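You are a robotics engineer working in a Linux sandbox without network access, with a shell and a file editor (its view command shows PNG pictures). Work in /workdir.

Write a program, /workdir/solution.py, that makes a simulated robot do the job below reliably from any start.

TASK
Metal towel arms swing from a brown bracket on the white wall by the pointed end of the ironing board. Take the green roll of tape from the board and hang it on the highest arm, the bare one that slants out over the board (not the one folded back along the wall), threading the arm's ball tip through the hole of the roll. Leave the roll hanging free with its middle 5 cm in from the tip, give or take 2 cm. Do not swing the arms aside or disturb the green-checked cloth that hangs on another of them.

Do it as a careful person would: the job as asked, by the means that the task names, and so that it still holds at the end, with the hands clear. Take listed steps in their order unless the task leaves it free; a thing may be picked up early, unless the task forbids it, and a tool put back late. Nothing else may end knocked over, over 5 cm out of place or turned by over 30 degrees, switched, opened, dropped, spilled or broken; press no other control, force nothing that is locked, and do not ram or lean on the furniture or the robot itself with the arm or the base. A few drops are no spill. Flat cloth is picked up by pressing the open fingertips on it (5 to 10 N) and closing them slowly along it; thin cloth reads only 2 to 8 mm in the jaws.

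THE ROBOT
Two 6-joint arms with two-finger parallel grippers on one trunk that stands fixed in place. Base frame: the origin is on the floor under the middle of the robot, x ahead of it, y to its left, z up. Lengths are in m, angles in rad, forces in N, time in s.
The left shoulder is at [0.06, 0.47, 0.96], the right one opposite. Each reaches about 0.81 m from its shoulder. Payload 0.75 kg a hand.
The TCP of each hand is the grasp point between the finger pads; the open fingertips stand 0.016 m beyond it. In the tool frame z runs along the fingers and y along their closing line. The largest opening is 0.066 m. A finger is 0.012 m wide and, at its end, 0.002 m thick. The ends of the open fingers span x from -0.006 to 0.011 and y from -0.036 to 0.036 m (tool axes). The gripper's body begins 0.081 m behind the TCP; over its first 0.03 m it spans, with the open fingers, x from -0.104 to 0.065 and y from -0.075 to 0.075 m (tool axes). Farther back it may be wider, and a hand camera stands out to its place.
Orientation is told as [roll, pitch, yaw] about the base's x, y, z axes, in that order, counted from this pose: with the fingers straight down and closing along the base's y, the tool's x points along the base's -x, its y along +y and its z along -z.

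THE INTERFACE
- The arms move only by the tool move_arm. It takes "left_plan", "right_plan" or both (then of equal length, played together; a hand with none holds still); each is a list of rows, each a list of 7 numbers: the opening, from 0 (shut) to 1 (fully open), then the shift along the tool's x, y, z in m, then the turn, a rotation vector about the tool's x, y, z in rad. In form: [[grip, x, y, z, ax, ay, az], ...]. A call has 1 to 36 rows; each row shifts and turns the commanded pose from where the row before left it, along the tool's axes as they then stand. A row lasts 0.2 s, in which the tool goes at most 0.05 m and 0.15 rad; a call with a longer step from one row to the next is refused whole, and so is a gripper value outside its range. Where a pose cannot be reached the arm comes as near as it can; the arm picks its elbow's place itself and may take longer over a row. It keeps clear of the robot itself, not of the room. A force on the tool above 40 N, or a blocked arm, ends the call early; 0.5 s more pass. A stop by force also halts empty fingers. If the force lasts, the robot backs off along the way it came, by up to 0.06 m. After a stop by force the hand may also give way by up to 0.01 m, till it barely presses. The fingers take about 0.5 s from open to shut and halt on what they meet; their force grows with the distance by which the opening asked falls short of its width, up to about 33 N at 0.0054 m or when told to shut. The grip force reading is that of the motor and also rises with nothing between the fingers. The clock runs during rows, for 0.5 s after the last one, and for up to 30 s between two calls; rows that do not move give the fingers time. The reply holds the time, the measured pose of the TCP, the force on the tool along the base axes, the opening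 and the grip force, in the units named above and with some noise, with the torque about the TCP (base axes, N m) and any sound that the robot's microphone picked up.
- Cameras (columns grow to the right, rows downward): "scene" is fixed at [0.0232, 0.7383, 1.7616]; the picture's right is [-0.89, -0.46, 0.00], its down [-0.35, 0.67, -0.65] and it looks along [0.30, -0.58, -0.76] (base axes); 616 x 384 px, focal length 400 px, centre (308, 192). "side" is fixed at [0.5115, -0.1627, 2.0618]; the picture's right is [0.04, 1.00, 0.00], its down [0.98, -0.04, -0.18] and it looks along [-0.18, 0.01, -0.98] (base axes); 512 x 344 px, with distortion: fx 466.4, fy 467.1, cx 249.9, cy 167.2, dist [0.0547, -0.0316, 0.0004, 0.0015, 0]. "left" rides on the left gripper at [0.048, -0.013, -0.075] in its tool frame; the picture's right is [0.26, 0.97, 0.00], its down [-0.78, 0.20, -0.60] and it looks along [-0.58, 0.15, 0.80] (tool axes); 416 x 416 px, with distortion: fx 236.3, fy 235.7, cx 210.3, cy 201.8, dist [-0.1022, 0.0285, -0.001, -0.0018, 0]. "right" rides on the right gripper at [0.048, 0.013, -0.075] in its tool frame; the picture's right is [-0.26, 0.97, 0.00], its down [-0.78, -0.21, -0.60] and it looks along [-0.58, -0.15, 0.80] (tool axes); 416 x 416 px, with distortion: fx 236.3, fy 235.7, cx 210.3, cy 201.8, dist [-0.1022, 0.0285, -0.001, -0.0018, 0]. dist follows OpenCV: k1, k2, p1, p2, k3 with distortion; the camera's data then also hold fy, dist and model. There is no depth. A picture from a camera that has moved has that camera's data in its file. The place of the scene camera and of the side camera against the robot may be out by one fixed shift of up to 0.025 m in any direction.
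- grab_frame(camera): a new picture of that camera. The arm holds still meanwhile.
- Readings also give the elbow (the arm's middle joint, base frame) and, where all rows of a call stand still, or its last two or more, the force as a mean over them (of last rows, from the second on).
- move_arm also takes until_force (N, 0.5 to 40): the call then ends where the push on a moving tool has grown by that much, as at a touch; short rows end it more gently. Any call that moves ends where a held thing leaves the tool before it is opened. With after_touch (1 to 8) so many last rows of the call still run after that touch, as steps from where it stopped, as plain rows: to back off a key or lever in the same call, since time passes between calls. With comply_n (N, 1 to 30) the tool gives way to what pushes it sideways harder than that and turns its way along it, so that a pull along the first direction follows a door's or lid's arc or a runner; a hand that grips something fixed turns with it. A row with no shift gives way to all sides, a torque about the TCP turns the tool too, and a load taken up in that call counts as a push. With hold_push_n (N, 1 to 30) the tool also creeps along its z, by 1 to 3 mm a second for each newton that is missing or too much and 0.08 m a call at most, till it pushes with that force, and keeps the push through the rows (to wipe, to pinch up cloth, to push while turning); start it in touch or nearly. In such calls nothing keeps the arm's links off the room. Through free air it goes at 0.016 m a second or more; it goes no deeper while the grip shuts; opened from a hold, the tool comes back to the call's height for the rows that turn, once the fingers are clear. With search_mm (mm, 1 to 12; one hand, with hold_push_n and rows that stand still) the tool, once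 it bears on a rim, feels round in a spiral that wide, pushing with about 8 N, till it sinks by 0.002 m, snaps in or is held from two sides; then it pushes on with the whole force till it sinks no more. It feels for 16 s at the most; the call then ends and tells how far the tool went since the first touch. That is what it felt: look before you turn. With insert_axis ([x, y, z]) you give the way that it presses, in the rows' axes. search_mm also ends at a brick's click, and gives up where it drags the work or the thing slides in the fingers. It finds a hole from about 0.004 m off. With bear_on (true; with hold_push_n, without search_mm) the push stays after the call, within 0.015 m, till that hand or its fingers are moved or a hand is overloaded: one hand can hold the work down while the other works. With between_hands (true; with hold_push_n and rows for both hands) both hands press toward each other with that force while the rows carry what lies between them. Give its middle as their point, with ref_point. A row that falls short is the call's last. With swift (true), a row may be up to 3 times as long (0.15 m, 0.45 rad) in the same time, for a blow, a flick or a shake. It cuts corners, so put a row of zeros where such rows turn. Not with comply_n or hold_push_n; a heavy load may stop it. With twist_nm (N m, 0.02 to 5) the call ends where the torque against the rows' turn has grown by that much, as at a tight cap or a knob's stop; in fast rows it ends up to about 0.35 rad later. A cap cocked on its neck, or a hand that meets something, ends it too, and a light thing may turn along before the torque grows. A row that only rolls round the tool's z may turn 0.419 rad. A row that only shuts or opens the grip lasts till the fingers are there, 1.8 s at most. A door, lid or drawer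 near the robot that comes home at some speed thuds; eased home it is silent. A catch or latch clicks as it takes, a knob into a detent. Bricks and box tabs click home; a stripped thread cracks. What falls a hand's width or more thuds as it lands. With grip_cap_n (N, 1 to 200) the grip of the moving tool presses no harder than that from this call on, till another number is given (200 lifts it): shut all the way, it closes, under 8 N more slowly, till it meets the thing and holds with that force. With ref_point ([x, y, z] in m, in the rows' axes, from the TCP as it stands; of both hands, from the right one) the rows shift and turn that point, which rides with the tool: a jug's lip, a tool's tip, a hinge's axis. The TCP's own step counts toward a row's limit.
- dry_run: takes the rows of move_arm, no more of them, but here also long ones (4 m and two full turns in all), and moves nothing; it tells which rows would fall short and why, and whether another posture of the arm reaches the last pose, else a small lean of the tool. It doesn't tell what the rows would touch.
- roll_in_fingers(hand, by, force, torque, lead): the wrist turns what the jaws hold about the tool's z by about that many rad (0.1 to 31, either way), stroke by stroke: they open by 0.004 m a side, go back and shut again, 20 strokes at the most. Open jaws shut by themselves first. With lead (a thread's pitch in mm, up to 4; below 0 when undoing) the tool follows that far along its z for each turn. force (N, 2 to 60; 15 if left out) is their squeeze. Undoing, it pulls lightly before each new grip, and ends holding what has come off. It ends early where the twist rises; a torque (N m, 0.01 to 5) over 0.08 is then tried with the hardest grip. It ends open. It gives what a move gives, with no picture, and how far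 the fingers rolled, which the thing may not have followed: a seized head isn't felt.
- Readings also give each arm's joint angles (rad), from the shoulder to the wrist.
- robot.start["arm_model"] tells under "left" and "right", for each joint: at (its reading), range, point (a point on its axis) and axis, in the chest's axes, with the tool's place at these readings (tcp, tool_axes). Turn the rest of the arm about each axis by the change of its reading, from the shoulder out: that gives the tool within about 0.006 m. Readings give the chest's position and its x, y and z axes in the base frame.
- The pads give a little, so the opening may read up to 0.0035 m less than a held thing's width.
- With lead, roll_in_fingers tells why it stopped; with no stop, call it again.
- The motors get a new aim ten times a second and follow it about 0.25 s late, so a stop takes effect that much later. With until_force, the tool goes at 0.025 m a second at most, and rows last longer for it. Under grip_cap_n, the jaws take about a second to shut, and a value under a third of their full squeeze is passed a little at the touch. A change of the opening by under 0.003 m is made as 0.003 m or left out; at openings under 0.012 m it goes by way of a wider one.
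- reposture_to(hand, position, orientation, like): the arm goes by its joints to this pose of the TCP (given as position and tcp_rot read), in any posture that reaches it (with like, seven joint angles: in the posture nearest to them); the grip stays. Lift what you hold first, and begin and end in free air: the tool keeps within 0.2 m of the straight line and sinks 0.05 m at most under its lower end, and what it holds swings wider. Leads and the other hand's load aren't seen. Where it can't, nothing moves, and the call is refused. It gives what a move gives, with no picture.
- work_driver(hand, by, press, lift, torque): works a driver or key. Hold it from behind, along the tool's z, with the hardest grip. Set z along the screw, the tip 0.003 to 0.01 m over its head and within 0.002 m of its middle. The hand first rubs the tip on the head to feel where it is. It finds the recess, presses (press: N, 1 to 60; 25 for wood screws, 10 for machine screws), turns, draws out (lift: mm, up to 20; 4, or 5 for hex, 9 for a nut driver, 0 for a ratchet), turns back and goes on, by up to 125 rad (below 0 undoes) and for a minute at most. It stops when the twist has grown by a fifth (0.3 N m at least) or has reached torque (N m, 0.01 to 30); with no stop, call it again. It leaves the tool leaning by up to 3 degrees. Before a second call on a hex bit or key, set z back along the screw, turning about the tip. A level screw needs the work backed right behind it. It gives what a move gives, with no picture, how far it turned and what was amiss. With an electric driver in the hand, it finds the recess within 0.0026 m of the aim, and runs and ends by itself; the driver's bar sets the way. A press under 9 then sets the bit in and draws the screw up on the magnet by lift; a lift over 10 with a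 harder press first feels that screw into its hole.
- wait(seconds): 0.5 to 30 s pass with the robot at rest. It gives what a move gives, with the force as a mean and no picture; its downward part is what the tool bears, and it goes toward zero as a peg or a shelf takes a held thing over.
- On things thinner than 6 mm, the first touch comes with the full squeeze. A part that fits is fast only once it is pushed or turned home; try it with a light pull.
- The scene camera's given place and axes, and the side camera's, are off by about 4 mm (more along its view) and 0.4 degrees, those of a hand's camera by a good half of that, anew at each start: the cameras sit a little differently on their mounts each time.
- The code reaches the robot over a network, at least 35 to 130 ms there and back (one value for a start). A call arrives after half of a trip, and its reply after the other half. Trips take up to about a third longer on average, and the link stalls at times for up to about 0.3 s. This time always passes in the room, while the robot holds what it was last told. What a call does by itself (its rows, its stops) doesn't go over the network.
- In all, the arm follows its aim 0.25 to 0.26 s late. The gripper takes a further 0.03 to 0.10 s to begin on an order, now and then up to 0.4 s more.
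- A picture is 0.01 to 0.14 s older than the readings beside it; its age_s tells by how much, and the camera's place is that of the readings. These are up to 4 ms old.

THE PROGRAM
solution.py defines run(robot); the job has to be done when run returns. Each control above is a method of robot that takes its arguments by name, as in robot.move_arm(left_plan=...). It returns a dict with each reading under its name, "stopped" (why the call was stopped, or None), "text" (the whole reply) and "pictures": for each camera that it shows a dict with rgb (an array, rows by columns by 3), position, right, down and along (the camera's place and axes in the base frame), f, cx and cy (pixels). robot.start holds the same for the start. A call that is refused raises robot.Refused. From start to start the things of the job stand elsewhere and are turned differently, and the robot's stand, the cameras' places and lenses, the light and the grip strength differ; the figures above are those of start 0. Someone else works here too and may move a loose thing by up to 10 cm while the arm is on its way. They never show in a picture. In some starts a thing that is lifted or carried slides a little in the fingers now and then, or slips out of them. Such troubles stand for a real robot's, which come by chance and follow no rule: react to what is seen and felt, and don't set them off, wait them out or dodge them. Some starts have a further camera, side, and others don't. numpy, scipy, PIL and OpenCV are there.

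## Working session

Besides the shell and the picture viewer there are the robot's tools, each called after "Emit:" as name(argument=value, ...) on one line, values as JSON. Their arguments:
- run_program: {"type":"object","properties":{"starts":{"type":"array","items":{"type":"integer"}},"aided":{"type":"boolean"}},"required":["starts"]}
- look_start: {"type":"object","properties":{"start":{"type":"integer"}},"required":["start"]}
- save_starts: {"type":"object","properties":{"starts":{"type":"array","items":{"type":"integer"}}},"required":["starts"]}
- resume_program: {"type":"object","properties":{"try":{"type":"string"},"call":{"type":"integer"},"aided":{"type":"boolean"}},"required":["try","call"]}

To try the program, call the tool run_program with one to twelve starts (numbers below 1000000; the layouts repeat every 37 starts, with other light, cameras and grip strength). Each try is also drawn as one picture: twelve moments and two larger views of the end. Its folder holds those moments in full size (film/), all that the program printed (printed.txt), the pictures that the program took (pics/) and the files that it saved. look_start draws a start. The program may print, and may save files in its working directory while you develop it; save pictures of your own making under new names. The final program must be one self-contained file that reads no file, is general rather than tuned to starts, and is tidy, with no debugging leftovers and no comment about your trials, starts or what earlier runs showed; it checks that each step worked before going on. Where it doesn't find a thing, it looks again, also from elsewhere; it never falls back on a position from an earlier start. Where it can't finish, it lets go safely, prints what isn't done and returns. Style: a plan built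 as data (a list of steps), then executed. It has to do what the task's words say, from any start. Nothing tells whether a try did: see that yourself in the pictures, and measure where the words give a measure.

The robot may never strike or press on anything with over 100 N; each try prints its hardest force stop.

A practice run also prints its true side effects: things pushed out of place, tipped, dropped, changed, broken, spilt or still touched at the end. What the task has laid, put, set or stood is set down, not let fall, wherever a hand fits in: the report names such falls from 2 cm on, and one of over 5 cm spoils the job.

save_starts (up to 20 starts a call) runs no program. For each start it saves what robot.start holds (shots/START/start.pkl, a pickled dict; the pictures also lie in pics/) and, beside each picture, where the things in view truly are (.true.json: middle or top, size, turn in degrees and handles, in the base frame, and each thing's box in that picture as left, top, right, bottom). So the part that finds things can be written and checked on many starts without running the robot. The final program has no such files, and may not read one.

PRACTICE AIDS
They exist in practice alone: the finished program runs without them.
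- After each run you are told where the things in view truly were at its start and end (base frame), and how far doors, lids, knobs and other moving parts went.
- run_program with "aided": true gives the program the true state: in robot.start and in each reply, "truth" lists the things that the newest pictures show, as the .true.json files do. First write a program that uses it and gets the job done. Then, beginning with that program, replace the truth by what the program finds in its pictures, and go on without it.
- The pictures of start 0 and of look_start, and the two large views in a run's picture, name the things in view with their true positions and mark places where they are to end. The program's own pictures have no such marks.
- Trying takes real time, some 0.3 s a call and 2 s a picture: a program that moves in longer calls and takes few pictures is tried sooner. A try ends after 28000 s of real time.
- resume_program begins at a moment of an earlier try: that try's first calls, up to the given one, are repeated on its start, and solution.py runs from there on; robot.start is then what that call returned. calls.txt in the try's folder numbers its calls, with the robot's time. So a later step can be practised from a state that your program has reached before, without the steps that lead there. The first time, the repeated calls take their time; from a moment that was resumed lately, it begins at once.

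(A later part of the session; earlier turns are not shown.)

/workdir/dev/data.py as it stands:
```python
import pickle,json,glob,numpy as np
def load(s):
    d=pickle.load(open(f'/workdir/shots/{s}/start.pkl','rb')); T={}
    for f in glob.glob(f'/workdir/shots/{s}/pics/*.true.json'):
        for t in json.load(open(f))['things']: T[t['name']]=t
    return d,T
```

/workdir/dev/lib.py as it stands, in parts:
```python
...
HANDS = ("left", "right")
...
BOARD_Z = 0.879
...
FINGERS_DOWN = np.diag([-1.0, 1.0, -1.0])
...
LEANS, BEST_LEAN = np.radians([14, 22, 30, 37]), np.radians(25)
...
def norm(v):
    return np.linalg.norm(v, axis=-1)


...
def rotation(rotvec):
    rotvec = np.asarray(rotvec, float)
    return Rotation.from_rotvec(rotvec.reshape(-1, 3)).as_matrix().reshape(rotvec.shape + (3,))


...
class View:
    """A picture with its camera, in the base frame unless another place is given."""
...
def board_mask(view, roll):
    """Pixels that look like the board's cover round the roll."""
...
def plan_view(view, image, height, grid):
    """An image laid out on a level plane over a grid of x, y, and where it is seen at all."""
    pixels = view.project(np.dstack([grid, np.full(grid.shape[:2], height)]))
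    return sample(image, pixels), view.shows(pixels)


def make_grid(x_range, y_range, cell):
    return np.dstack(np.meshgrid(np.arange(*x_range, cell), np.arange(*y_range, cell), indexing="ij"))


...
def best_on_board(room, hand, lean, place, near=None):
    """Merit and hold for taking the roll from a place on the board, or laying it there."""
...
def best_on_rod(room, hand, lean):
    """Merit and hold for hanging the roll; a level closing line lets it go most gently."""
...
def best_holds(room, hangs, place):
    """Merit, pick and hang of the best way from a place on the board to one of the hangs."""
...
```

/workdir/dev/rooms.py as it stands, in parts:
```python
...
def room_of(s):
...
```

Emit:
run_program(starts=[102,104,105,106,108,110,112,113,115,116])

```text
start 102: the program ran to its end; ended at 73 s after 47 calls; force stops 0; side effects: none; picture: runs/008_start102/film.png
truly, at the start (base frame, m): insulating tape middle [0.326, 0.316, 0.889], turned 171.0 degrees; pot cloth middle [0.556, -0.334, 0.952], its own corners [[0.639, -0.252, 0.864], [0.463, -0.382, 0.85], [0.47, -0.412, 0.873], [0.651, -0.277, 0.857]], 14% lying open; block battery middle [0.364, 0.38, 0.904], turned -90.0 degrees; third towel arm middle [0.585, -0.313, 1.04], turned to 117.0 degrees (shut 0.0, open 122.0); second towel arm middle [0.575, -0.297, 1.01], turned to 110.0 degrees (shut 0.0, open 122.0); ironing board middle [0.464, 0.45, 0.439], turned -90.0 degrees; tray cloth middle [0.464, 0.599, 0.88], its own corners [[0.319, 0.777, 0.88], [0.318, 0.435, 0.88], [0.6, 0.427, 0.88], [0.601, 0.768, 0.88]], 100% lying open
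truly, at the end (base frame, m): insulating tape middle [0.467, -0.01, 1.058], turned -134.0 degrees; pot cloth middle [0.556, -0.334, 0.952], its own corners [[0.639, -0.252, 0.864], [0.463, -0.382, 0.85], [0.47, -0.412, 0.873], [0.651, -0.277, 0.857]], 14% lying open; block battery middle [0.364, 0.38, 0.904], turned -90.0 degrees; top towel arm middle [0.594, -0.115, 1.07], turned to 42.1 degrees (shut 0.0, open 122.0); third towel arm middle [0.585, -0.313, 1.04], turned to 117.0 degrees (shut 0.0, open 122.0); second towel arm middle [0.575, -0.297, 1.01], turned to 110.0 degrees (shut 0.0, open 122.0); lowest towel arm middle [0.691, -0.059, 0.98], turned to 2.0 degrees (shut 0.0, open 122.0)
truly, parts that move: third towel arm turns from 0 (shut) to 122 (open) degrees: 117 at the start, 117 to 117 on the way, 117 at the end; second towel arm turns from 0 (shut) to 122 (open) degrees: 110 at the start, 110 to 110 on the way, 110 at the end; top towel arm turns from 0 (shut) to 122 (open) degrees: 42 at the start, 42 to 42.1 on the way, 42.1 at the end; lowest towel arm turns from 0 (shut) to 122 (open) degrees: 2 at the start, 2 to 2 on the way, 2 at the end; pendant lamp switch turns from 50 (shut) to 0 (open) degrees: 50 at the start, 50 to 50 on the way, 50 at the end; wall lamp switch turns from 50 (shut) to 0 (open) degrees: 50 at the start, 50 to 50 on the way, 50 at the end; table lamp switch turns from 50 (shut) to 0 (open) degrees: 50 at the start, 50 to 50 on the way, 50 at the end
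The roll hangs 0.051 m in from the tip.

start 104: the program ran to its end; ended at 75 s after 49 calls; force stops 0; side effects: none; picture: runs/008_start104/film.png
truly, at the start (base frame, m): insulating tape middle [0.516, 0.281, 0.889], turned 5.0 degrees; pot cloth middle [0.556, -0.334, 0.952], its own corners [[0.639, -0.252, 0.864], [0.463, -0.382, 0.85], [0.47, -0.412, 0.873], [0.651, -0.277, 0.857]], 14% lying open; block battery middle [0.4, 0.319, 0.904], turned -90.0 degrees; third towel arm middle [0.585, -0.313, 1.04], turned to 117.0 degrees (shut 0.0, open 122.0); second towel arm middle [0.575, -0.297, 1.01], turned to 110.0 degrees (shut 0.0, open 122.0); top towel arm middle [0.594, -0.115, 1.07], turned to 42.0 degrees (shut 0.0, open 122.0); ironing board middle [0.5, 0.389, 0.439], turned -90.0 degrees
truly, at the end (base frame, m): insulating tape middle [0.47, -0.011, 1.059], turned -130.0 degrees; pot cloth middle [0.556, -0.334, 0.952], its own corners [[0.639, -0.252, 0.864], [0.463, -0.382, 0.85], [0.47, -0.412, 0.873], [0.651, -0.277, 0.857]], 14% lying open; block battery middle [0.4, 0.319, 0.904], turned -90.0 degrees; top towel arm middle [0.594, -0.115, 1.07], turned to 42.0 degrees (shut 0.0, open 122.0); third towel arm middle [0.585, -0.313, 1.04], turned to 117.0 degrees (shut 0.0, open 122.0); second towel arm middle [0.575, -0.297, 1.01], turned to 110.0 degrees (shut 0.0, open 122.0); lowest towel arm middle [0.691, -0.059, 0.98], turned to 2.0 degrees (shut 0.0, open 122.0); ironing board middle [0.5, 0.389, 0.439], turned -90.0 degrees
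truly, parts that move: third towel arm turns from 0 (shut) to 122 (open) degrees: 117 at the start, 117 to 117 on the way, 117 at the end; second towel arm turns from 0 (shut) to 122 (open) degrees: 110 at the start, 110 to 110 on the way, 110 at the end; top towel arm turns from 0 (shut) to 122 (open) degrees: 42 at the start, 42 to 42 on the way, 42 at the end; lowest towel arm turns from 0 (shut) to 122 (open) degrees: 2 at the start, 2 to 2 on the way, 2 at the end; pendant lamp switch turns from 50 (shut) to 0 (open) degrees: 50 at the start, 50 to 50 on the way, 50 at the end; wall lamp switch turns from 50 (shut) to 0 (open) degrees: 50 at the start, 50 to 50 on the way, 50 at the end; table lamp switch turns from 50 (shut) to 0 (open) degrees: 50 at the start, 50 to 50 on the way, 50 at the end
The roll hangs 0.052 m in from the tip.

start 105: the program ran to its end; ended at 78 s after 50 calls; force stops 0; side effects: none; picture: runs/008_start105/film.png
truly, at the start (base frame, m): insulating tape middle [0.431, 0.213, 0.889], turned 159.0 degrees; pot cloth middle [0.656, -0.334, 0.952], its own corners [[0.739, -0.252, 0.864], [0.563, -0.382, 0.85], [0.57, -0.412, 0.873], [0.751, -0.277, 0.857]], 14% lying open; block battery middle [0.379, 0.38, 0.904], turned -90.0 degrees; third towel arm middle [0.685, -0.313, 1.04], turned to 117.0 degrees (shut 0.0, open 122.0); second towel arm middle [0.675, -0.297, 1.01], turned to 110.0 degrees (shut 0.0, open 122.0)
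truly, at the end (base frame, m): insulating tape middle [0.568, -0.01, 1.058], turned -131.0 degrees; pot cloth middle [0.656, -0.334, 0.952], its own corners [[0.739, -0.252, 0.864], [0.563, -0.382, 0.85], [0.57, -0.412, 0.873], [0.751, -0.277, 0.857]], 14% lying open; block battery middle [0.379, 0.38, 0.904], turned -90.0 degrees; top towel arm middle [0.694, -0.115, 1.07], turned to 42.0 degrees (shut 0.0, open 122.0); lowest towel arm middle [0.791, -0.059, 0.98], turned to 2.0 degrees (shut 0.0, open 122.0); third towel arm middle [0.685, -0.313, 1.04], turned to 117.0 degrees (shut 0.0, open 122.0); ironing board middle [0.479, 0.45, 0.439], turned -90.0 degrees; second towel arm middle [0.675, -0.297, 1.01], turned to 110.0 degrees (shut 0.0, open 122.0)
truly, parts that move: third towel arm turns from 0 (shut) to 122 (open) degrees: 117 at the start, 117 to 117 on the way, 117 at the end; second towel arm turns from 0 (shut) to 122 (open) degrees: 110 at the start, 110 to 110 on the way, 110 at the end; top towel arm turns from 0 (shut) to 122 (open) degrees: 42 at the start, 42 to 42 on the way, 42 at the end; lowest towel arm turns from 0 (shut) to 122 (open) degrees: 2 at the start, 2 to 2 on the way, 2 at the end; pendant lamp switch turns from 50 (shut) to 0 (open) degrees: 50 at the start, 50 to 50 on the way, 50 at the end; wall lamp switch turns from 50 (shut) to 0 (open) degrees: 50 at the start, 50 to 50 on the way, 50 at the end; table lamp switch turns from 50 (shut) to 0 (open) degrees: 50 at the start, 50 to 50 on the way, 50 at the end
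The roll hangs 0.051 m in from the tip.

start 106: the program ran to its end; ended at 76 s after 47 calls; force stops 0; side effects: none; picture: runs/008_start106/film.png
truly, at the start (base frame, m): insulating tape middle [0.517, 0.186, 0.889], turned -111.0 degrees; pot cloth middle [0.506, -0.434, 0.952], its own corners [[0.589, -0.352, 0.864], [0.413, -0.482, 0.85], [0.42, -0.512, 0.873], [0.601, -0.377, 0.857]], 14% lying open; top towel arm middle [0.544, -0.215, 1.07], turned to 42.0 degrees (shut 0.0, open 122.0); block battery middle [0.384, 0.28, 0.904], turned -90.0 degrees; lowest towel arm middle [0.641, -0.159, 0.98], turned to 2.0 degrees (shut 0.0, open 122.0); second towel arm middle [0.525, -0.397, 1.01], turned to 110.0 degrees (shut 0.0, open 122.0); third towel arm middle [0.535, -0.413, 1.04], turned to 117.0 degrees (shut 0.0, open 122.0)
truly, at the end (base frame, m): insulating tape middle [0.42, -0.111, 1.059], turned 50.0 degrees; pot cloth middle [0.506, -0.434, 0.952], its own corners [[0.589, -0.352, 0.864], [0.413, -0.482, 0.85], [0.42, -0.512, 0.873], [0.601, -0.377, 0.857]], 14% lying open; block battery middle [0.384, 0.28, 0.904], turned -90.0 degrees; top towel arm middle [0.544, -0.215, 1.07], turned to 42.0 degrees (shut 0.0, open 122.0); lowest towel arm middle [0.641, -0.159, 0.98], turned to 2.0 degrees (shut 0.0, open 122.0)
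truly, parts that move: top towel arm turns from 0 (shut) to 122 (open) degrees: 42 at the start, 42 to 42 on the way, 42 at the end; lowest towel arm turns from 0 (shut) to 122 (open) degrees: 2 at the start, 2 to 2 on the way, 2 at the end; second towel arm turns from 0 (shut) to 122 (open) degrees: 110 at the start, 110 to 110 on the way, 110 at the end; third towel arm turns from 0 (shut) to 122 (open) degrees: 117 at the start, 117 to 117 on the way, 117 at the end; pendant lamp switch turns from 50 (shut) to 0 (open) degrees: 50 at the start, 50 to 50 on the way, 50 at the end; wall lamp switch turns from 50 (shut) to 0 (open) degrees: 50 at the start, 50 to 50 on the way, 50 at the end; table lamp switch turns from 50 (shut) to 0 (open) degrees: 50 at the start, 50 to 50 on the way, 50 at the end
The roll hangs 0.053 m in from the tip.

start 108: the program ran to its end; ended at 78 s after 48 calls; force stops 0; side effects: none; picture: runs/008_start108/film.png
truly, at the start (base frame, m): insulating tape middle [0.6, 0.287, 0.889], turned -119.0 degrees; pot cloth middle [0.556, -0.384, 0.952], its own corners [[0.639, -0.302, 0.864], [0.463, -0.432, 0.85], [0.47, -0.462, 0.873], [0.651, -0.327, 0.857]], 14% lying open; third towel arm middle [0.585, -0.363, 1.04], turned to 117.0 degrees (shut 0.0, open 122.0); second towel arm middle [0.575, -0.347, 1.01], turned to 110.0 degrees (shut 0.0, open 122.0); block battery middle [0.4, 0.43, 0.904], turned -90.0 degrees; top towel arm middle [0.594, -0.165, 1.07], turned to 42.0 degrees (shut 0.0, open 122.0); pantry lamp switch middle [0.732, -0.402, 1.255], turned to 0.0 degrees (shut 50.0, open 0.0)
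truly, at the end (base frame, m): insulating tape middle [0.469, -0.06, 1.059], turned 50.0 degrees; pot cloth middle [0.556, -0.384, 0.952], its own corners [[0.639, -0.302, 0.864], [0.463, -0.432, 0.85], [0.47, -0.462, 0.873], [0.651, -0.327, 0.857]], 14% lying open; third towel arm middle [0.585, -0.363, 1.04], turned to 117.0 degrees (shut 0.0, open 122.0); second towel arm middle [0.575, -0.347, 1.01], turned to 110.0 degrees (shut 0.0, open 122.0); top towel arm middle [0.594, -0.165, 1.07], turned to 42.0 degrees (shut 0.0, open 122.0); lowest towel arm middle [0.691, -0.109, 0.98], turned to 2.0 degrees (shut 0.0, open 122.0); block battery middle [0.4, 0.43, 0.904], turned -90.0 degrees; pantry lamp switch middle [0.732, -0.402, 1.255], turned to 0.0 degrees (shut 50.0, open 0.0)
truly, parts that move: third towel arm turns from 0 (shut) to 122 (open) degrees: 117 at the start, 117 to 117 on the way, 117 at the end; second towel arm turns from 0 (shut) to 122 (open) degrees: 110 at the start, 110 to 110 on the way, 110 at the end; top towel arm turns from 0 (shut) to 122 (open) degrees: 42 at the start, 42 to 42 on the way, 42 at the end; pantry lamp switch turns from 50 (shut) to 0 (open) degrees: 0 at the start, 0 to 0 on the way, 0 at the end; lowest towel arm turns from 0 (shut) to 122 (open) degrees: 2 at the start, 2 to 2 on the way, 2 at the end; pendant lamp switch turns from 50 (shut) to 0 (open) degrees: 50 at the start, 50 to 50 on the way, 50 at the end; wall lamp switch turns from 50 (shut) to 0 (open) degrees: 50 at the start, 50 to 50 on the way, 50 at the end; table lamp switch turns from 50 (shut) to 0 (open) degrees: 50 at the start, 50 to 50 on the way, 50 at the end
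The roll hangs 0.053 m in from the tip.

start 110: the program ran to its end; ended at 87 s after 51 calls; force stops 0; side effects: none; picture: runs/008_start110/film.png
truly, at the start (base frame, m): insulating tape middle [0.506, 0.252, 0.889], turned 8.0 degrees; pot cloth middle [0.506, -0.484, 0.952], its own corners [[0.589, -0.403, 0.864], [0.413, -0.532, 0.85], [0.42, -0.562, 0.873], [0.601, -0.428, 0.857]], 14% lying open; top towel arm middle [0.544, -0.265, 1.07], turned to 42.0 degrees (shut 0.0, open 122.0); tray cloth middle [0.45, 0.536, 0.88], its own corners [[0.305, 0.714, 0.88], [0.304, 0.372, 0.88], [0.586, 0.364, 0.88], [0.587, 0.705, 0.88]], 100% lying open; lowest towel arm middle [0.641, -0.21, 0.98], turned to 2.0 degrees (shut 0.0, open 122.0); block battery middle [0.35, 0.317, 0.904], turned -90.0 degrees; second towel arm middle [0.525, -0.447, 1.01], turned to 110.0 degrees (shut 0.0, open 122.0)
truly, at the end (base frame, m): insulating tape middle [0.42, -0.161, 1.059], turned -131.0 degrees; pot cloth middle [0.506, -0.484, 0.952], its own corners [[0.589, -0.403, 0.864], [0.413, -0.532, 0.85], [0.42, -0.562, 0.873], [0.601, -0.428, 0.857]], 14% lying open; top towel arm middle [0.544, -0.265, 1.07], turned to 42.0 degrees (shut 0.0, open 122.0); second towel arm middle [0.525, -0.447, 1.01], turned to 110.0 degrees (shut 0.0, open 122.0); block battery middle [0.35, 0.317, 0.904], turned -90.0 degrees; lowest towel arm middle [0.641, -0.21, 0.98], turned to 2.0 degrees (shut 0.0, open 122.0); third towel arm middle [0.535, -0.464, 1.04], turned to 117.0 degrees (shut 0.0, open 122.0)
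truly, parts that move: top towel arm turns from 0 (shut) to 122 (open) degrees: 42 at the start, 42 to 42 on the way, 42 at the end; lowest towel arm turns from 0 (shut) to 122 (open) degrees: 2 at the start, 2 to 2 on the way, 2 at the end; second towel arm turns from 0 (shut) to 122 (open) degrees: 110 at the start, 110 to 110 on the way, 110 at the end; third towel arm turns from 0 (shut) to 122 (open) degrees: 117 at the start, 117 to 117 on the way, 117 at the end; pendant lamp switch turns from 50 (shut) to 0 (open) degrees: 50 at the start, 50 to 50 on the way, 50 at the end; wall lamp switch turns from 50 (shut) to 0 (open) degrees: 50 at the start, 50 to 50 on the way, 50 at the end; table lamp switch turns from 50 (shut) to 0 (open) degrees: 50 at the start, 50 to 50 on the way, 50 at the end
The roll hangs 0.053 m in from the tip.

start 112: the program ran to its end; ended at 99 s after 60 calls; force stops 0; side effects: none; picture: runs/008_start112/film.png
truly, at the start (base frame, m): insulating tape middle [0.528, 0.279, 0.889], turned 12.0 degrees; pot cloth middle [0.556, -0.384, 0.952], its own corners [[0.639, -0.302, 0.864], [0.463, -0.432, 0.85], [0.47, -0.462, 0.873], [0.651, -0.327, 0.857]], 14% lying open; block battery middle [0.4, 0.37, 0.904], turned -90.0 degrees; top towel arm middle [0.594, -0.165, 1.07], turned to 42.0 degrees (shut 0.0, open 122.0); second towel arm middle [0.575, -0.347, 1.01], turned to 110.0 degrees (shut 0.0, open 122.0); third towel arm middle [0.585, -0.363, 1.04], turned to 117.0 degrees (shut 0.0, open 122.0); lowest towel arm middle [0.691, -0.109, 0.98], turned to 2.0 degrees (shut 0.0, open 122.0)
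truly, at the end (base frame, m): insulating tape middle [0.47, -0.06, 1.058], turned 50.0 degrees; pot cloth middle [0.556, -0.384, 0.952], its own corners [[0.639, -0.302, 0.864], [0.463, -0.432, 0.85], [0.47, -0.462, 0.873], [0.651, -0.327, 0.857]], 14% lying open; top towel arm middle [0.594, -0.165, 1.07], turned to 42.0 degrees (shut 0.0, open 122.0); block battery middle [0.4, 0.37, 0.904], turned -90.0 degrees; lowest towel arm middle [0.691, -0.109, 0.98], turned to 2.0 degrees (shut 0.0, open 122.0)
truly, parts that move: top towel arm turns from 0 (shut) to 122 (open) degrees: 42 at the start, 42 to 42 on the way, 42 at the end; second towel arm turns from 0 (shut) to 122 (open) degrees: 110 at the start, 110 to 110 on the way, 110 at the end; third towel arm turns from 0 (shut) to 122 (open) degrees: 117 at the start, 117 to 117 on the way, 117 at the end; lowest towel arm turns from 0 (shut) to 122 (open) degrees: 2 at the start, 2 to 2 on the way, 2 at the end; pendant lamp switch turns from 50 (shut) to 0 (open) degrees: 50 at the start, 50 to 50 on the way, 50 at the end; wall lamp switch turns from 50 (shut) to 0 (open) degrees: 50 at the start, 50 to 50 on the way, 50 at the end; table lamp switch turns from 50 (shut) to 0 (open) degrees: 50 at the start, 50 to 50 on the way, 50 at the end
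Could not pick up the roll: the roll has moved.
The roll hangs 0.053 m in from the tip.

start 113: the program ran to its end; ended at 84 s after 50 calls; force stops 0; side effects: none; picture: runs/008_start113/film.png
truly, at the start (base frame, m): insulating tape middle [0.358, 0.113, 0.889], turned -148.0 degrees; pot cloth middle [0.556, -0.434, 0.952], its own corners [[0.639, -0.353, 0.864], [0.463, -0.482, 0.85], [0.47, -0.512, 0.873], [0.651, -0.378, 0.857]], 14% lying open; block battery middle [0.358, 0.28, 0.904], turned -90.0 degrees; top towel arm middle [0.594, -0.215, 1.07], turned to 42.0 degrees (shut 0.0, open 122.0); second towel arm middle [0.575, -0.397, 1.01], turned to 110.0 degrees (shut 0.0, open 122.0); third towel arm middle [0.585, -0.414, 1.04], turned to 117.0 degrees (shut 0.0, open 122.0)
truly, at the end (base frame, m): insulating tape middle [0.469, -0.11, 1.058], turned -129.0 degrees; pot cloth middle [0.556, -0.434, 0.952], its own corners [[0.639, -0.353, 0.864], [0.463, -0.482, 0.85], [0.47, -0.512, 0.873], [0.651, -0.378, 0.857]], 14% lying open; block battery middle [0.358, 0.28, 0.904], turned -90.0 degrees; top towel arm middle [0.594, -0.215, 1.07], turned to 42.0 degrees (shut 0.0, open 122.0); lowest towel arm middle [0.691, -0.16, 0.98], turned to 2.0 degrees (shut 0.0, open 122.0); second towel arm middle [0.575, -0.397, 1.01], turned to 110.0 degrees (shut 0.0, open 122.0); third towel arm middle [0.585, -0.414, 1.04], turned to 117.0 degrees (shut 0.0, open 122.0)
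truly, parts that move: top towel arm turns from 0 (shut) to 122 (open) degrees: 42 at the start, 42 to 42 on the way, 42 at the end; second towel arm turns from 0 (shut) to 122 (open) degrees: 110 at the start, 110 to 110 on the way, 110 at the end; third towel arm turns from 0 (shut) to 122 (open) degrees: 117 at the start, 117 to 117 on the way, 117 at the end; lowest towel arm turns from 0 (shut) to 122 (open) degrees: 2 at the start, 2 to 2 on the way, 2 at the end; pendant lamp switch turns from 50 (shut) to 0 (open) degrees: 50 at the start, 50 to 50 on the way, 50 at the end; wall lamp switch turns from 50 (shut) to 0 (open) degrees: 50 at the start, 50 to 50 on the way, 50 at the end; table lamp switch turns from 50 (shut) to 0 (open) degrees: 50 at the start, 50 to 50 on the way, 50 at the end
The roll hangs 0.051 m in from the tip.

start 115: the program ran to its end; ended at 95 s after 59 calls; force stops 0; side effects: none; picture: runs/008_start115/film.png
truly, at the start (base frame, m): insulating tape middle [0.526, 0.412, 0.889], turned 130.0 degrees; pot cloth middle [0.506, -0.384, 0.952], its own corners [[0.589, -0.302, 0.864], [0.413, -0.432, 0.85], [0.42, -0.462, 0.873], [0.601, -0.327, 0.857]], 14% lying open; third towel arm middle [0.535, -0.363, 1.04], turned to 117.0 degrees (shut 0.0, open 122.0); second towel arm middle [0.525, -0.347, 1.01], turned to 110.0 degrees (shut 0.0, open 122.0); block battery middle [0.35, 0.485, 0.904], turned -90.0 degrees; tray cloth middle [0.45, 0.704, 0.88], its own corners [[0.305, 0.882, 0.88], [0.304, 0.54, 0.88], [0.586, 0.532, 0.88], [0.587, 0.873, 0.88]], 100% lying open; top towel arm middle [0.544, -0.165, 1.07], turned to 42.0 degrees (shut 0.0, open 122.0); ironing board middle [0.45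, 0.555, 0.439], turned -90.0 degrees; pendant lamp switch middle [0.682, -0.258, 1.245], turned to 50.0 degrees (shut 50.0, open 0.0)
truly, at the end (base frame, m): insulating tape middle [0.419, -0.061, 1.058], turned 47.0 degrees; pot cloth middle [0.506, -0.384, 0.952], its own corners [[0.589, -0.302, 0.864], [0.413, -0.432, 0.85], [0.42, -0.462, 0.873], [0.601, -0.327, 0.857]], 14% lying open; third towel arm middle [0.535, -0.363, 1.04], turned to 117.0 degrees (shut 0.0, open 122.0); second towel arm middle [0.525, -0.347, 1.01], turned to 110.0 degrees (shut 0.0, open 122.0); top towel arm middle [0.544, -0.165, 1.07], turned to 42.0 degrees (shut 0.0, open 122.0); pantry lamp switch middle [0.682, -0.402, 1.255], turned to 0.0 degrees (shut 50.0, open 0.0); lowest towel arm middle [0.641, -0.109, 0.98], turned to 2.0 degrees (shut 0.0, open 122.0); pendant lamp switch middle [0.682, -0.258, 1.245], turned to 50.0 degrees (shut 50.0, open 0.0)
truly, parts that move: third towel arm turns from 0 (shut) to 122 (open) degrees: 117 at the start, 117 to 117 on the way, 117 at the end; second towel arm turns from 0 (shut) to 122 (open) degrees: 110 at the start, 110 to 110 on the way, 110 at the end; top towel arm turns from 0 (shut) to 122 (open) degrees: 42 at the start, 42 to 42 on the way, 42 at the end; pendant lamp switch turns from 50 (shut) to 0 (open) degrees: 50 at the start, 50 to 50 on the way, 50 at the end; lowest towel arm turns from 0 (shut) to 122 (open) degrees: 2 at the start, 2 to 2 on the way, 2 at the end; pantry lamp switch turns from 50 (shut) to 0 (open) degrees: 0 at the start, 0 to 0 on the way, 0 at the end
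Could not pick up the roll: the roll has moved.
The roll hangs 0.052 m in from the tip.

start 116: the program ran to its end; ended at 84 s after 52 calls; force stops 0; side effects: none; picture: runs/008_start116/film.png
truly, at the start (base frame, m): insulating tape middle [0.381, 0.209, 0.889], turned 64.0 degrees; pot cloth middle [0.506, -0.384, 0.952], its own corners [[0.589, -0.302, 0.864], [0.413, -0.432, 0.85], [0.42, -0.462, 0.873], [0.601, -0.327, 0.857]], 14% lying open; top towel arm middle [0.544, -0.165, 1.07], turned to 42.0 degrees (shut 0.0, open 122.0); block battery middle [0.35, 0.373, 0.904], turned -90.0 degrees; second towel arm middle [0.525, -0.347, 1.01], turned to 110.0 degrees (shut 0.0, open 122.0); lowest towel arm middle [0.641, -0.109, 0.98], turned to 2.0 degrees (shut 0.0, open 122.0); third towel arm middle [0.535, -0.363, 1.04], turned to 117.0 degrees (shut 0.0, open 122.0); ironing board middle [0.45, 0.443, 0.439], turned -90.0 degrees
truly, at the end (base frame, m): insulating tape middle [0.421, -0.061, 1.058], turned -133.0 degrees; pot cloth middle [0.506, -0.384, 0.952], its own corners [[0.589, -0.302, 0.864], [0.413, -0.432, 0.85], [0.42, -0.462, 0.873], [0.601, -0.327, 0.857]], 14% lying open; second towel arm middle [0.525, -0.347, 1.01], turned to 110.0 degrees (shut 0.0, open 122.0); third towel arm middle [0.535, -0.363, 1.04], turned to 117.0 degrees (shut 0.0, open 122.0); top towel arm middle [0.544, -0.165, 1.07], turned to 42.0 degrees (shut 0.0, open 122.0); block battery middle [0.35, 0.373, 0.904], turned -90.0 degrees; lowest towel arm middle [0.641, -0.109, 0.98], turned to 2.0 degrees (shut 0.0, open 122.0); pendant lamp switch middle [0.682, -0.258, 1.245], turned to 50.0 degrees (shut 50.0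, open 0.0); wall lamp switch middle [0.682, -0.306, 1.245], turned to 50.0 degrees (shut 50.0, open 0.0)
truly, parts that move: top towel arm turns from 0 (shut) to 122 (open) degrees: 42 at the start, 42 to 42 on the way, 42 at the end; second towel arm turns from 0 (shut) to 122 (open) degrees: 110 at the start, 110 to 110 on the way, 110 at the end; lowest towel arm turns from 0 (shut) to 122 (open) degrees: 2 at the start, 2 to 2 on the way, 2 at the end; third towel arm turns from 0 (shut) to 122 (open) degrees: 117 at the start, 117 to 117 on the way, 117 at the end; pendant lamp switch turns from 50 (shut) to 0 (open) degrees: 50 at the start, 50 to 50 on the way, 50 at the end; wall lamp switch turns from 50 (shut) to 0 (open) degrees: 50 at the start, 50 to 50 on the way, 50 at the end; table lamp switch turns from 50 (shut) to 0 (open) degrees: 50 at the start, 50 to 50 on the way, 50 at the end
The roll hangs 0.053 m in from the tip.
```

```bash
cd /workdir/dev; python3 - <<'E'
import pickle,glob,numpy as np
from lib import *
np.set_printoptions(precision=3,suppress=True,linewidth=200)
for d in sorted(glob.glob('/workdir/runs/008*')):
    L=pickle.load(open(d+'/log.pkl','rb')); F=pickle.load(open(d+'/fits.pkl','rb'))
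    S=[]
    for kind,n,p,A,a,o in F:
        if kind=='fit_ball' and o is not None:
            h=L[n][1]['camera']; r=[x[2] for x in L[:n] if h+'_position' in x[2]][-1]
            R=Rotation.from_euler('xyz',r[h+'_tcp_rot']).as_matrix()@FINGERS_DOWN
            S.append((np.array(r[h+'_position']),R,p,o))
    S=S[:4]
    f=lambda v:np.concatenate([(t+R@rotation(v[3:6])@(p+v[6]*(o-p))-v[:3])/(0.001+0.015*norm(o)) for t,R,p,o in S]+[v[3:6]/0.06])
    x=least_squares(f,np.r_[S[0][0],0,0,0,1]).x
    print(d[-8:],len(S),'scale %.3f'%x[6],[round(norm(o-p),3) for t,R,p,o in S])
E
grep -A30 'STEP thread' ../runs/008_start102/trace.txt | sed -e 's/array(//g; s/])/]/g; s/  */ /g; s/\[ /[/g' | grep -v ' pic ' | cut -c1-150
```

```text
start102 4 scale 0.970 [np.float64(0.256), np.float64(0.197), np.float64(0.159), np.float64(0.132)]
start104 4 scale 0.955 [np.float64(0.233), np.float64(0.189), np.float64(0.155), np.float64(0.131)]
start105 4 scale 0.973 [np.float64(0.211), np.float64(0.196), np.float64(0.149), np.float64(0.144)]
start106 4 scale 0.969 [np.float64(0.223), np.float64(0.204), np.float64(0.159), np.float64(0.134)]
start108 4 scale 0.999 [np.float64(0.229), np.float64(0.196), np.float64(0.158), np.float64(0.132)]
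start110 4 scale 0.946 [np.float64(0.226), np.float64(0.199), np.float64(0.155), np.float64(0.125)]
start112 4 scale 0.955 [np.float64(0.255), np.float64(0.195), np.float64(0.157), np.float64(0.133)]
start113 4 scale 1.016 [np.float64(0.229), np.float64(0.192), np.float64(0.155), np.float64(0.134)]
start115 4 scale 0.990 [np.float64(0.214), np.float64(0.194), np.float64(0.158), np.float64(0.133)]
start116 4 scale 0.985 [np.float64(0.241), np.float64(0.205), np.float64(0.159), np.float64(0.135)]
STEP thread #33 left lean 30 x [0.11, 0.13, -0.98]
 #34 t55 l n2 err [1.1 1.1 1. ] q [5 -2 -3 -19 -1 23] way [1 1 -1 -1 1 1] F18
 roll ([-1.1, 0.5, 0.9], 'd', [0., 0., -0.], 'tilt', [-0.4, -0. , -0.2])
 ball ([-0. , -1.2, 0.1], 'd', [0.2, -0.6, -1.7])
 fix [439.7 16. 1065.2] w [0.3 1.3 -1.3]
 #36 t57 l n2 err [-1.1 0.5 -0.8] q [-1 -2 3 -5 4 0] way [1 1 -1 -1 1 1] F18
 roll ([-1. , 0.4, 0.8], 'd', [0. , -0.1, -0.1], 'tilt', [0.7, 0.4, 0.4])
 #38 t59 l n2 err [0.6 1.8 -1.4] q [2 -1 5 2 1 2] way [1 1 -1 -1 1 1] F18
 roll ([-1. , 0.4, 0.7], 'd', [0. , 0. , -0.1], 'tilt', [0.1, -0.4, 0.1])
STEP release #39 left lean 30 x [0.11, 0.13, -0.98]
 #40 t60 l n1 err [0.2 -0.5 -0. ] q [-1 3 -8 -9 9 14] way [-1 1 1 1 -1 -1] F7
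 roll ([-1.1, 0.4, 1. ], 'd', [-0. , 0. , 0.3], 'tilt', [-0.2, -0.2, -0.1])
 grip 1 0.066 0.0
 #43 t64 l n2 err [1.9 0.3 0.8] q [2 4 -7 1 4 1] way [-1 -1 -1 -1 1 1] F9
 #44 t68 l n7 err [-0.7 -0.9 -0.8] q [-1 1 2 5 -4 -8] way [-1 -1 1 1 1 -1] F18
STEP inspect #44 left lean 30 x [0.11, 0.13, -0.98]
 #45 t70 l n1 err [0.1 -0.2 1.8] q [-1 -1 -3 3 1 -1] way [1 -1 -1 -1 1 1] F10
 roll ([-10.2, -0.8, 100.8], 'd', [3.8, 1.2, 1.2], 'tilt', [4. , 2.1, 2.3])
 #47 t73 l n6 err [0.1 -0. -0.3] q [1 0 0 -1 -3 2] way [-1 -1 1 1 1 -1] F16
```

```bash
cd /workdir/dev; cat rooms.py t_plan.py; python3 - <<'E'
from data import load
for s in range(3):
    d,T=load(s)
    print(T.get('ironing board'))
E
```

```text
from lib import *; from data import load
PIV={15:(0.719,-0.22),28:(0.719,-0.22),20:(0.819,-0.22)}
def room_of(s):
    d,T=load(s); a=T.get('top towel arm'); roll=np.array(T['insulating tape']['centre'])
    if a: v=np.array(a['handles'][0])-a['pivot']; r=Room(np.array(a['pivot'],float),np.arctan2(v[1],v[0]),roll)
    else: r=Room(np.r_[PIV[s],1.07],np.radians(140),roll)
    for cam in ('left','scene','side'): r.add_clutter(spot_clutter(View(d['pictures'][cam]),roll))
    r.free_spots=spot_free_places(View(d['pictures']['scene']),roll)
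    q={h:np.delete(d[h+'_joint angles'],2)*JOINT_SIGN[h] for h in HANDS}
    return r,q
from rooms import *
import time
from multiprocessing import Pool
cv2.setNumThreads(1); np.set_printoptions(precision=2,suppress=True,linewidth=200)
def f(s):
    r,q=room_of(s); t=time.time(); line='%2d'%s
    hangs=[best_on_rod(r,h,l) for h in HANDS for l in LEANS]
    line+=' '+' '.join('%4.1f'%max(m,-1) for m,_ in hangs)
    hangs=[x for x in hangs if x[0]>-np.inf]
    m,pick,hang=best_holds(r,hangs,r.roll)
    m2,pk,lay,spot=best_relay(r,HANDS,hangs); line+=' R%.1f'%m2
    if m2>m: return line+' relay (direct %.1f) %s %s %d %.1fs'%(m,pk and pk.hand,spot,len(r.free_spots),time.time()-t)
    if m>3.6: return line+' ok'
    h=hang.hand; qh=hang.joints(r.ball,ROD_STATIONS); qp=pick.joints(r.roll,BOARD_STATIONS)
    line+=' | %.2f %s %2.0f up%5.2f %s %s'%(m,h[0],np.degrees(hang.lean),hang.frame[2,0],qh[2],qp[3])
    path=between(np.vstack([q[h],qh[0],qp[0],qp,qh[1:]]),5); o=OTHER[h]
    rest=best_rest(r,o,q[o],path); line+=' rest %s'%(None if rest is None else rest[:2])
    try:
        if rest is not None: find_route(r,o,q[o],rest,body(h,q[h]),False); q[o]=rest
        for a,b,hold in ((q[h],qh[0],False),(qh[1],qp[0],False),(qp[0],qh[1],True)):
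            R=find_route(r,h,a,b,body(o,q[o]),hold); P=between(np.vstack([a,R]),10)
            line+=' %2.0f/%.2f'%(1000*r.clearance(h,P,hold).min(),norm(np.diff(links(h,P)[2],axis=0)).sum())
    except Setback as e: line+=' '+str(e)
    return line+' %.1fs'%(time.time()-t)
with Pool(2) as p:
    for l in p.imap(f,range(37)): print(l)
None
None
None
```

```bash
cd /workdir/dev; python3 - <<'E'
from data import load
import numpy as np
for s in range(37):
    d,T=load(s); b=T.get('ironing board'); 
    if b: print(s,b['centre'],b.get('size'),T['insulating tape']['centre'][:2],T.get('top towel arm',{}).get('pivot'))
E
grep -h -A14 'has moved' ../runs/008_start11[25]/trace.txt | grep room; grep -h room ../runs/008_start11[25]/trace.txt ../runs/006_start{3,21}/trace.txt ../runs/007_start3/trace.txt| cut -c60-150
```

```text
3 [0.45, 0.391, 0.439] [1.251, 0.38, 0.881] [0.428, 0.193] [0.669, -0.47, 1.07]
4 [0.45, 0.555, 0.439] [1.251, 0.38, 0.881] [0.526, 0.412] [0.669, -0.27, 1.07]
5 [0.45, 0.443, 0.439] [1.251, 0.38, 0.881] [0.381, 0.209] [0.669, -0.27, 1.07]
9 [0.52, 0.4, 0.439] [1.251, 0.38, 0.881] [0.5, 0.327] [0.669, -0.27, 1.07]
12 [0.45, 0.343, 0.439] [1.251, 0.38, 0.881] [0.422, 0.167] [0.669, -0.27, 1.07]
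13 [0.45, 0.356, 0.439] [1.251, 0.38, 0.881] [0.31, 0.194] [0.669, -0.27, 1.07]
16 [0.486, 0.4, 0.439] [1.251, 0.38, 0.881] [0.364, 0.207] [0.669, -0.27, 1.07]
20 [0.421, 0.45, 0.439] [1.251, 0.38, 0.881] [0.499, 0.257] None
21 [0.464, 0.3, 0.439] [1.251, 0.38, 0.881] [0.371, 0.099] [0.769, -0.37, 1.07]
22 [0.5, 0.352, 0.439] [1.251, 0.38, 0.881] [0.487, 0.277] [0.719, -0.27, 1.07]
23 [0.491, 0.3, 0.439] [1.251, 0.38, 0.881] [0.511, 0.171] [0.769, -0.37, 1.07]
27 [0.5, 0.351, 0.439] [1.251, 0.38, 0.881] [0.461, 0.289] [0.719, -0.27, 1.07]
28 [0.464, 0.45, 0.439] [1.251, 0.38, 0.881] [0.326, 0.316] None
30 [0.5, 0.389, 0.439] [1.251, 0.38, 0.881] [0.516, 0.281] [0.719, -0.22, 1.07]
  room (array([ 442.8,  -23.3, 1068.9]), np.float64(141.0)) [442.2 323.5 888.5] [array([389. , 357.5])]
  room (array([ 386.9,  -29.1, 1069.1]), np.float64(140.0)) [470.8 339.4 888.5] [array([356.9, 480.9])]
 [512.8 280.  888.5] [array([386.4, 366.1])]
 [442.2 323.5 888.5] [array([389. , 357.5])]
 [527.4 399.6 888.5] [array([351. , 471.9])]
 [470.8 339.4 888.5] [array([356.9, 480.9])]
 [432.7 187.6 888.5] [array([354.7, 311.9])]
 [432.8 187.2 888.5] [array([354.7, 311.9])]
 [424.1 198.7 888.5] [array([348.8, 326.4])]
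 [335.   79.3 888.5] [array([346.5, 319. ])]
 [380.1 140.6 888.5] [array([350.9, 321.8])]
 [375.2 110.6 888.5] [array([370.4, 237.4])]
 [324.5  18.3 888.5] [array([364.7, 228.3])]
 [432.7 187.6 888.5] [array([354.7, 311.9])]
 [377.5  39.3 888.5] [array([350.4, 321.6])]
 [379.7  36.5 888.5] [array([348.1, 320.7])]
```

```bash
cd /workdir/dev; cat > t_mc.py <<'E'
from rooms import *
import time
from multiprocessing import Pool
cv2.setNumThreads(1); np.set_printoptions(precision=3,suppress=True,linewidth=200)
def f(s):
    r,q=room_of(s); d,T=load(s); rng=np.random.default_rng(s); roll=r.roll.copy(); out=[]
    grid=make_grid((0.1,0.9),(-0.6,0.7),0.005); B=0
    for c in ('scene','side'):
        v=View(d['pictures'][c]); b,seen=plan_view(v,board_mask(v,roll),BOARD_Z,grid); B=B|(b*seen>0)
    B|=norm(grid-roll[:2])<0.05
    dist=0.005*cv2.distanceTransform(np.uint8(B),cv2.DIST_L2,5)
    ok=(dist>0.015)&(norm(grid-roll[:2])<0.1)&(norm(grid-roll[:2])>0.04)
    for c in r.clutter: ok&=norm(grid-c)>0.05
    P=grid[ok]; hangs=[x for x in [best_on_rod(r,h,l) for h in HANDS for l in LEANS] if x[0]>-np.inf]
    nd=nr=0
    for p in P[rng.choice(len(P),40)]:
        r.roll=np.r_[p,roll[2]]
        m=best_holds(r,hangs,r.roll)[0]
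        if m>-np.inf: nd+=1; continue
        if max(best_on_board(r,h,l,r.roll)[0] for h in HANDS for l in LEANS)>-np.inf: nr+=1; continue
        out.append((p,[round(float(norm(p-c)),3) for c in r.clutter]))
    return '%2d direct %d relay %d none %s'%(s,nd,nr,out)
with Pool(2) as p:
    for l in p.imap(f,range(37)): print(l)
E
python3 t_mc.py | grep -v 'direct 40' | cut -c1-330
```

```text
 0 direct 26 relay 0 none [(array([0.64, 0.05]), [0.267]), (array([ 0.58, -0.01]), [0.278]), (array([0.635, 0.01 ]), [0.293]), (array([ 0.61 , -0.035]), [0.315]), (array([0.65, 0.09]), [0.249]), (array([0.6  , 0.005]), [0.276]), (array([0.665, 0.05 ]), [0.286]), (array([0.605, 0.01 ]), [0.275]), (array([0.59, 0.  ]), [0.275]), (
 3 direct 8 relay 32 none []
11 direct 23 relay 0 none [(array([0.705, 0.145]), [0.277]), (array([0.67 , 0.105]), [0.271]), (array([0.65, 0.09]), [0.266]), (array([0.725, 0.11 ]), [0.312]), (array([0.7 , 0.12]), [0.286]), (array([0.725, 0.205]), [0.274]), (array([0.73 , 0.205]), [0.279]), (array([0.675, 0.135]), [0.257]), (array([0.715, 0.135]), [0.291]), (
14 direct 21 relay 0 none [(array([0.745, 0.265]), [0.149]), (array([0.72, 0.15]), [0.242]), (array([0.75 , 0.265]), [0.153]), (array([0.735, 0.24 ]), [0.165]), (array([0.73, 0.17]), [0.226]), (array([0.735, 0.23 ]), [0.173]), (array([0.74, 0.25]), [0.159]), (array([0.75, 0.29]), [0.134]), (array([0.735, 0.155]), [0.242]), (arra
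18 direct 26 relay 0 none [(array([0.71 , 0.155]), [0.191]), (array([0.725, 0.225]), [0.142]), (array([0.73 , 0.165]), [0.192]), (array([0.685, 0.135]), [0.201]), (array([0.69, 0.17]), [0.169]), (array([0.7 , 0.16]), [0.183]), (array([0.69, 0.15]), [0.188]), (array([0.685, 0.12 ]), [0.215]), (array([0.715, 0.2  ]), [0.155]), (ar
33 direct 39 relay 0 none [(array([0.645, 0.135]), [0.271])]
```

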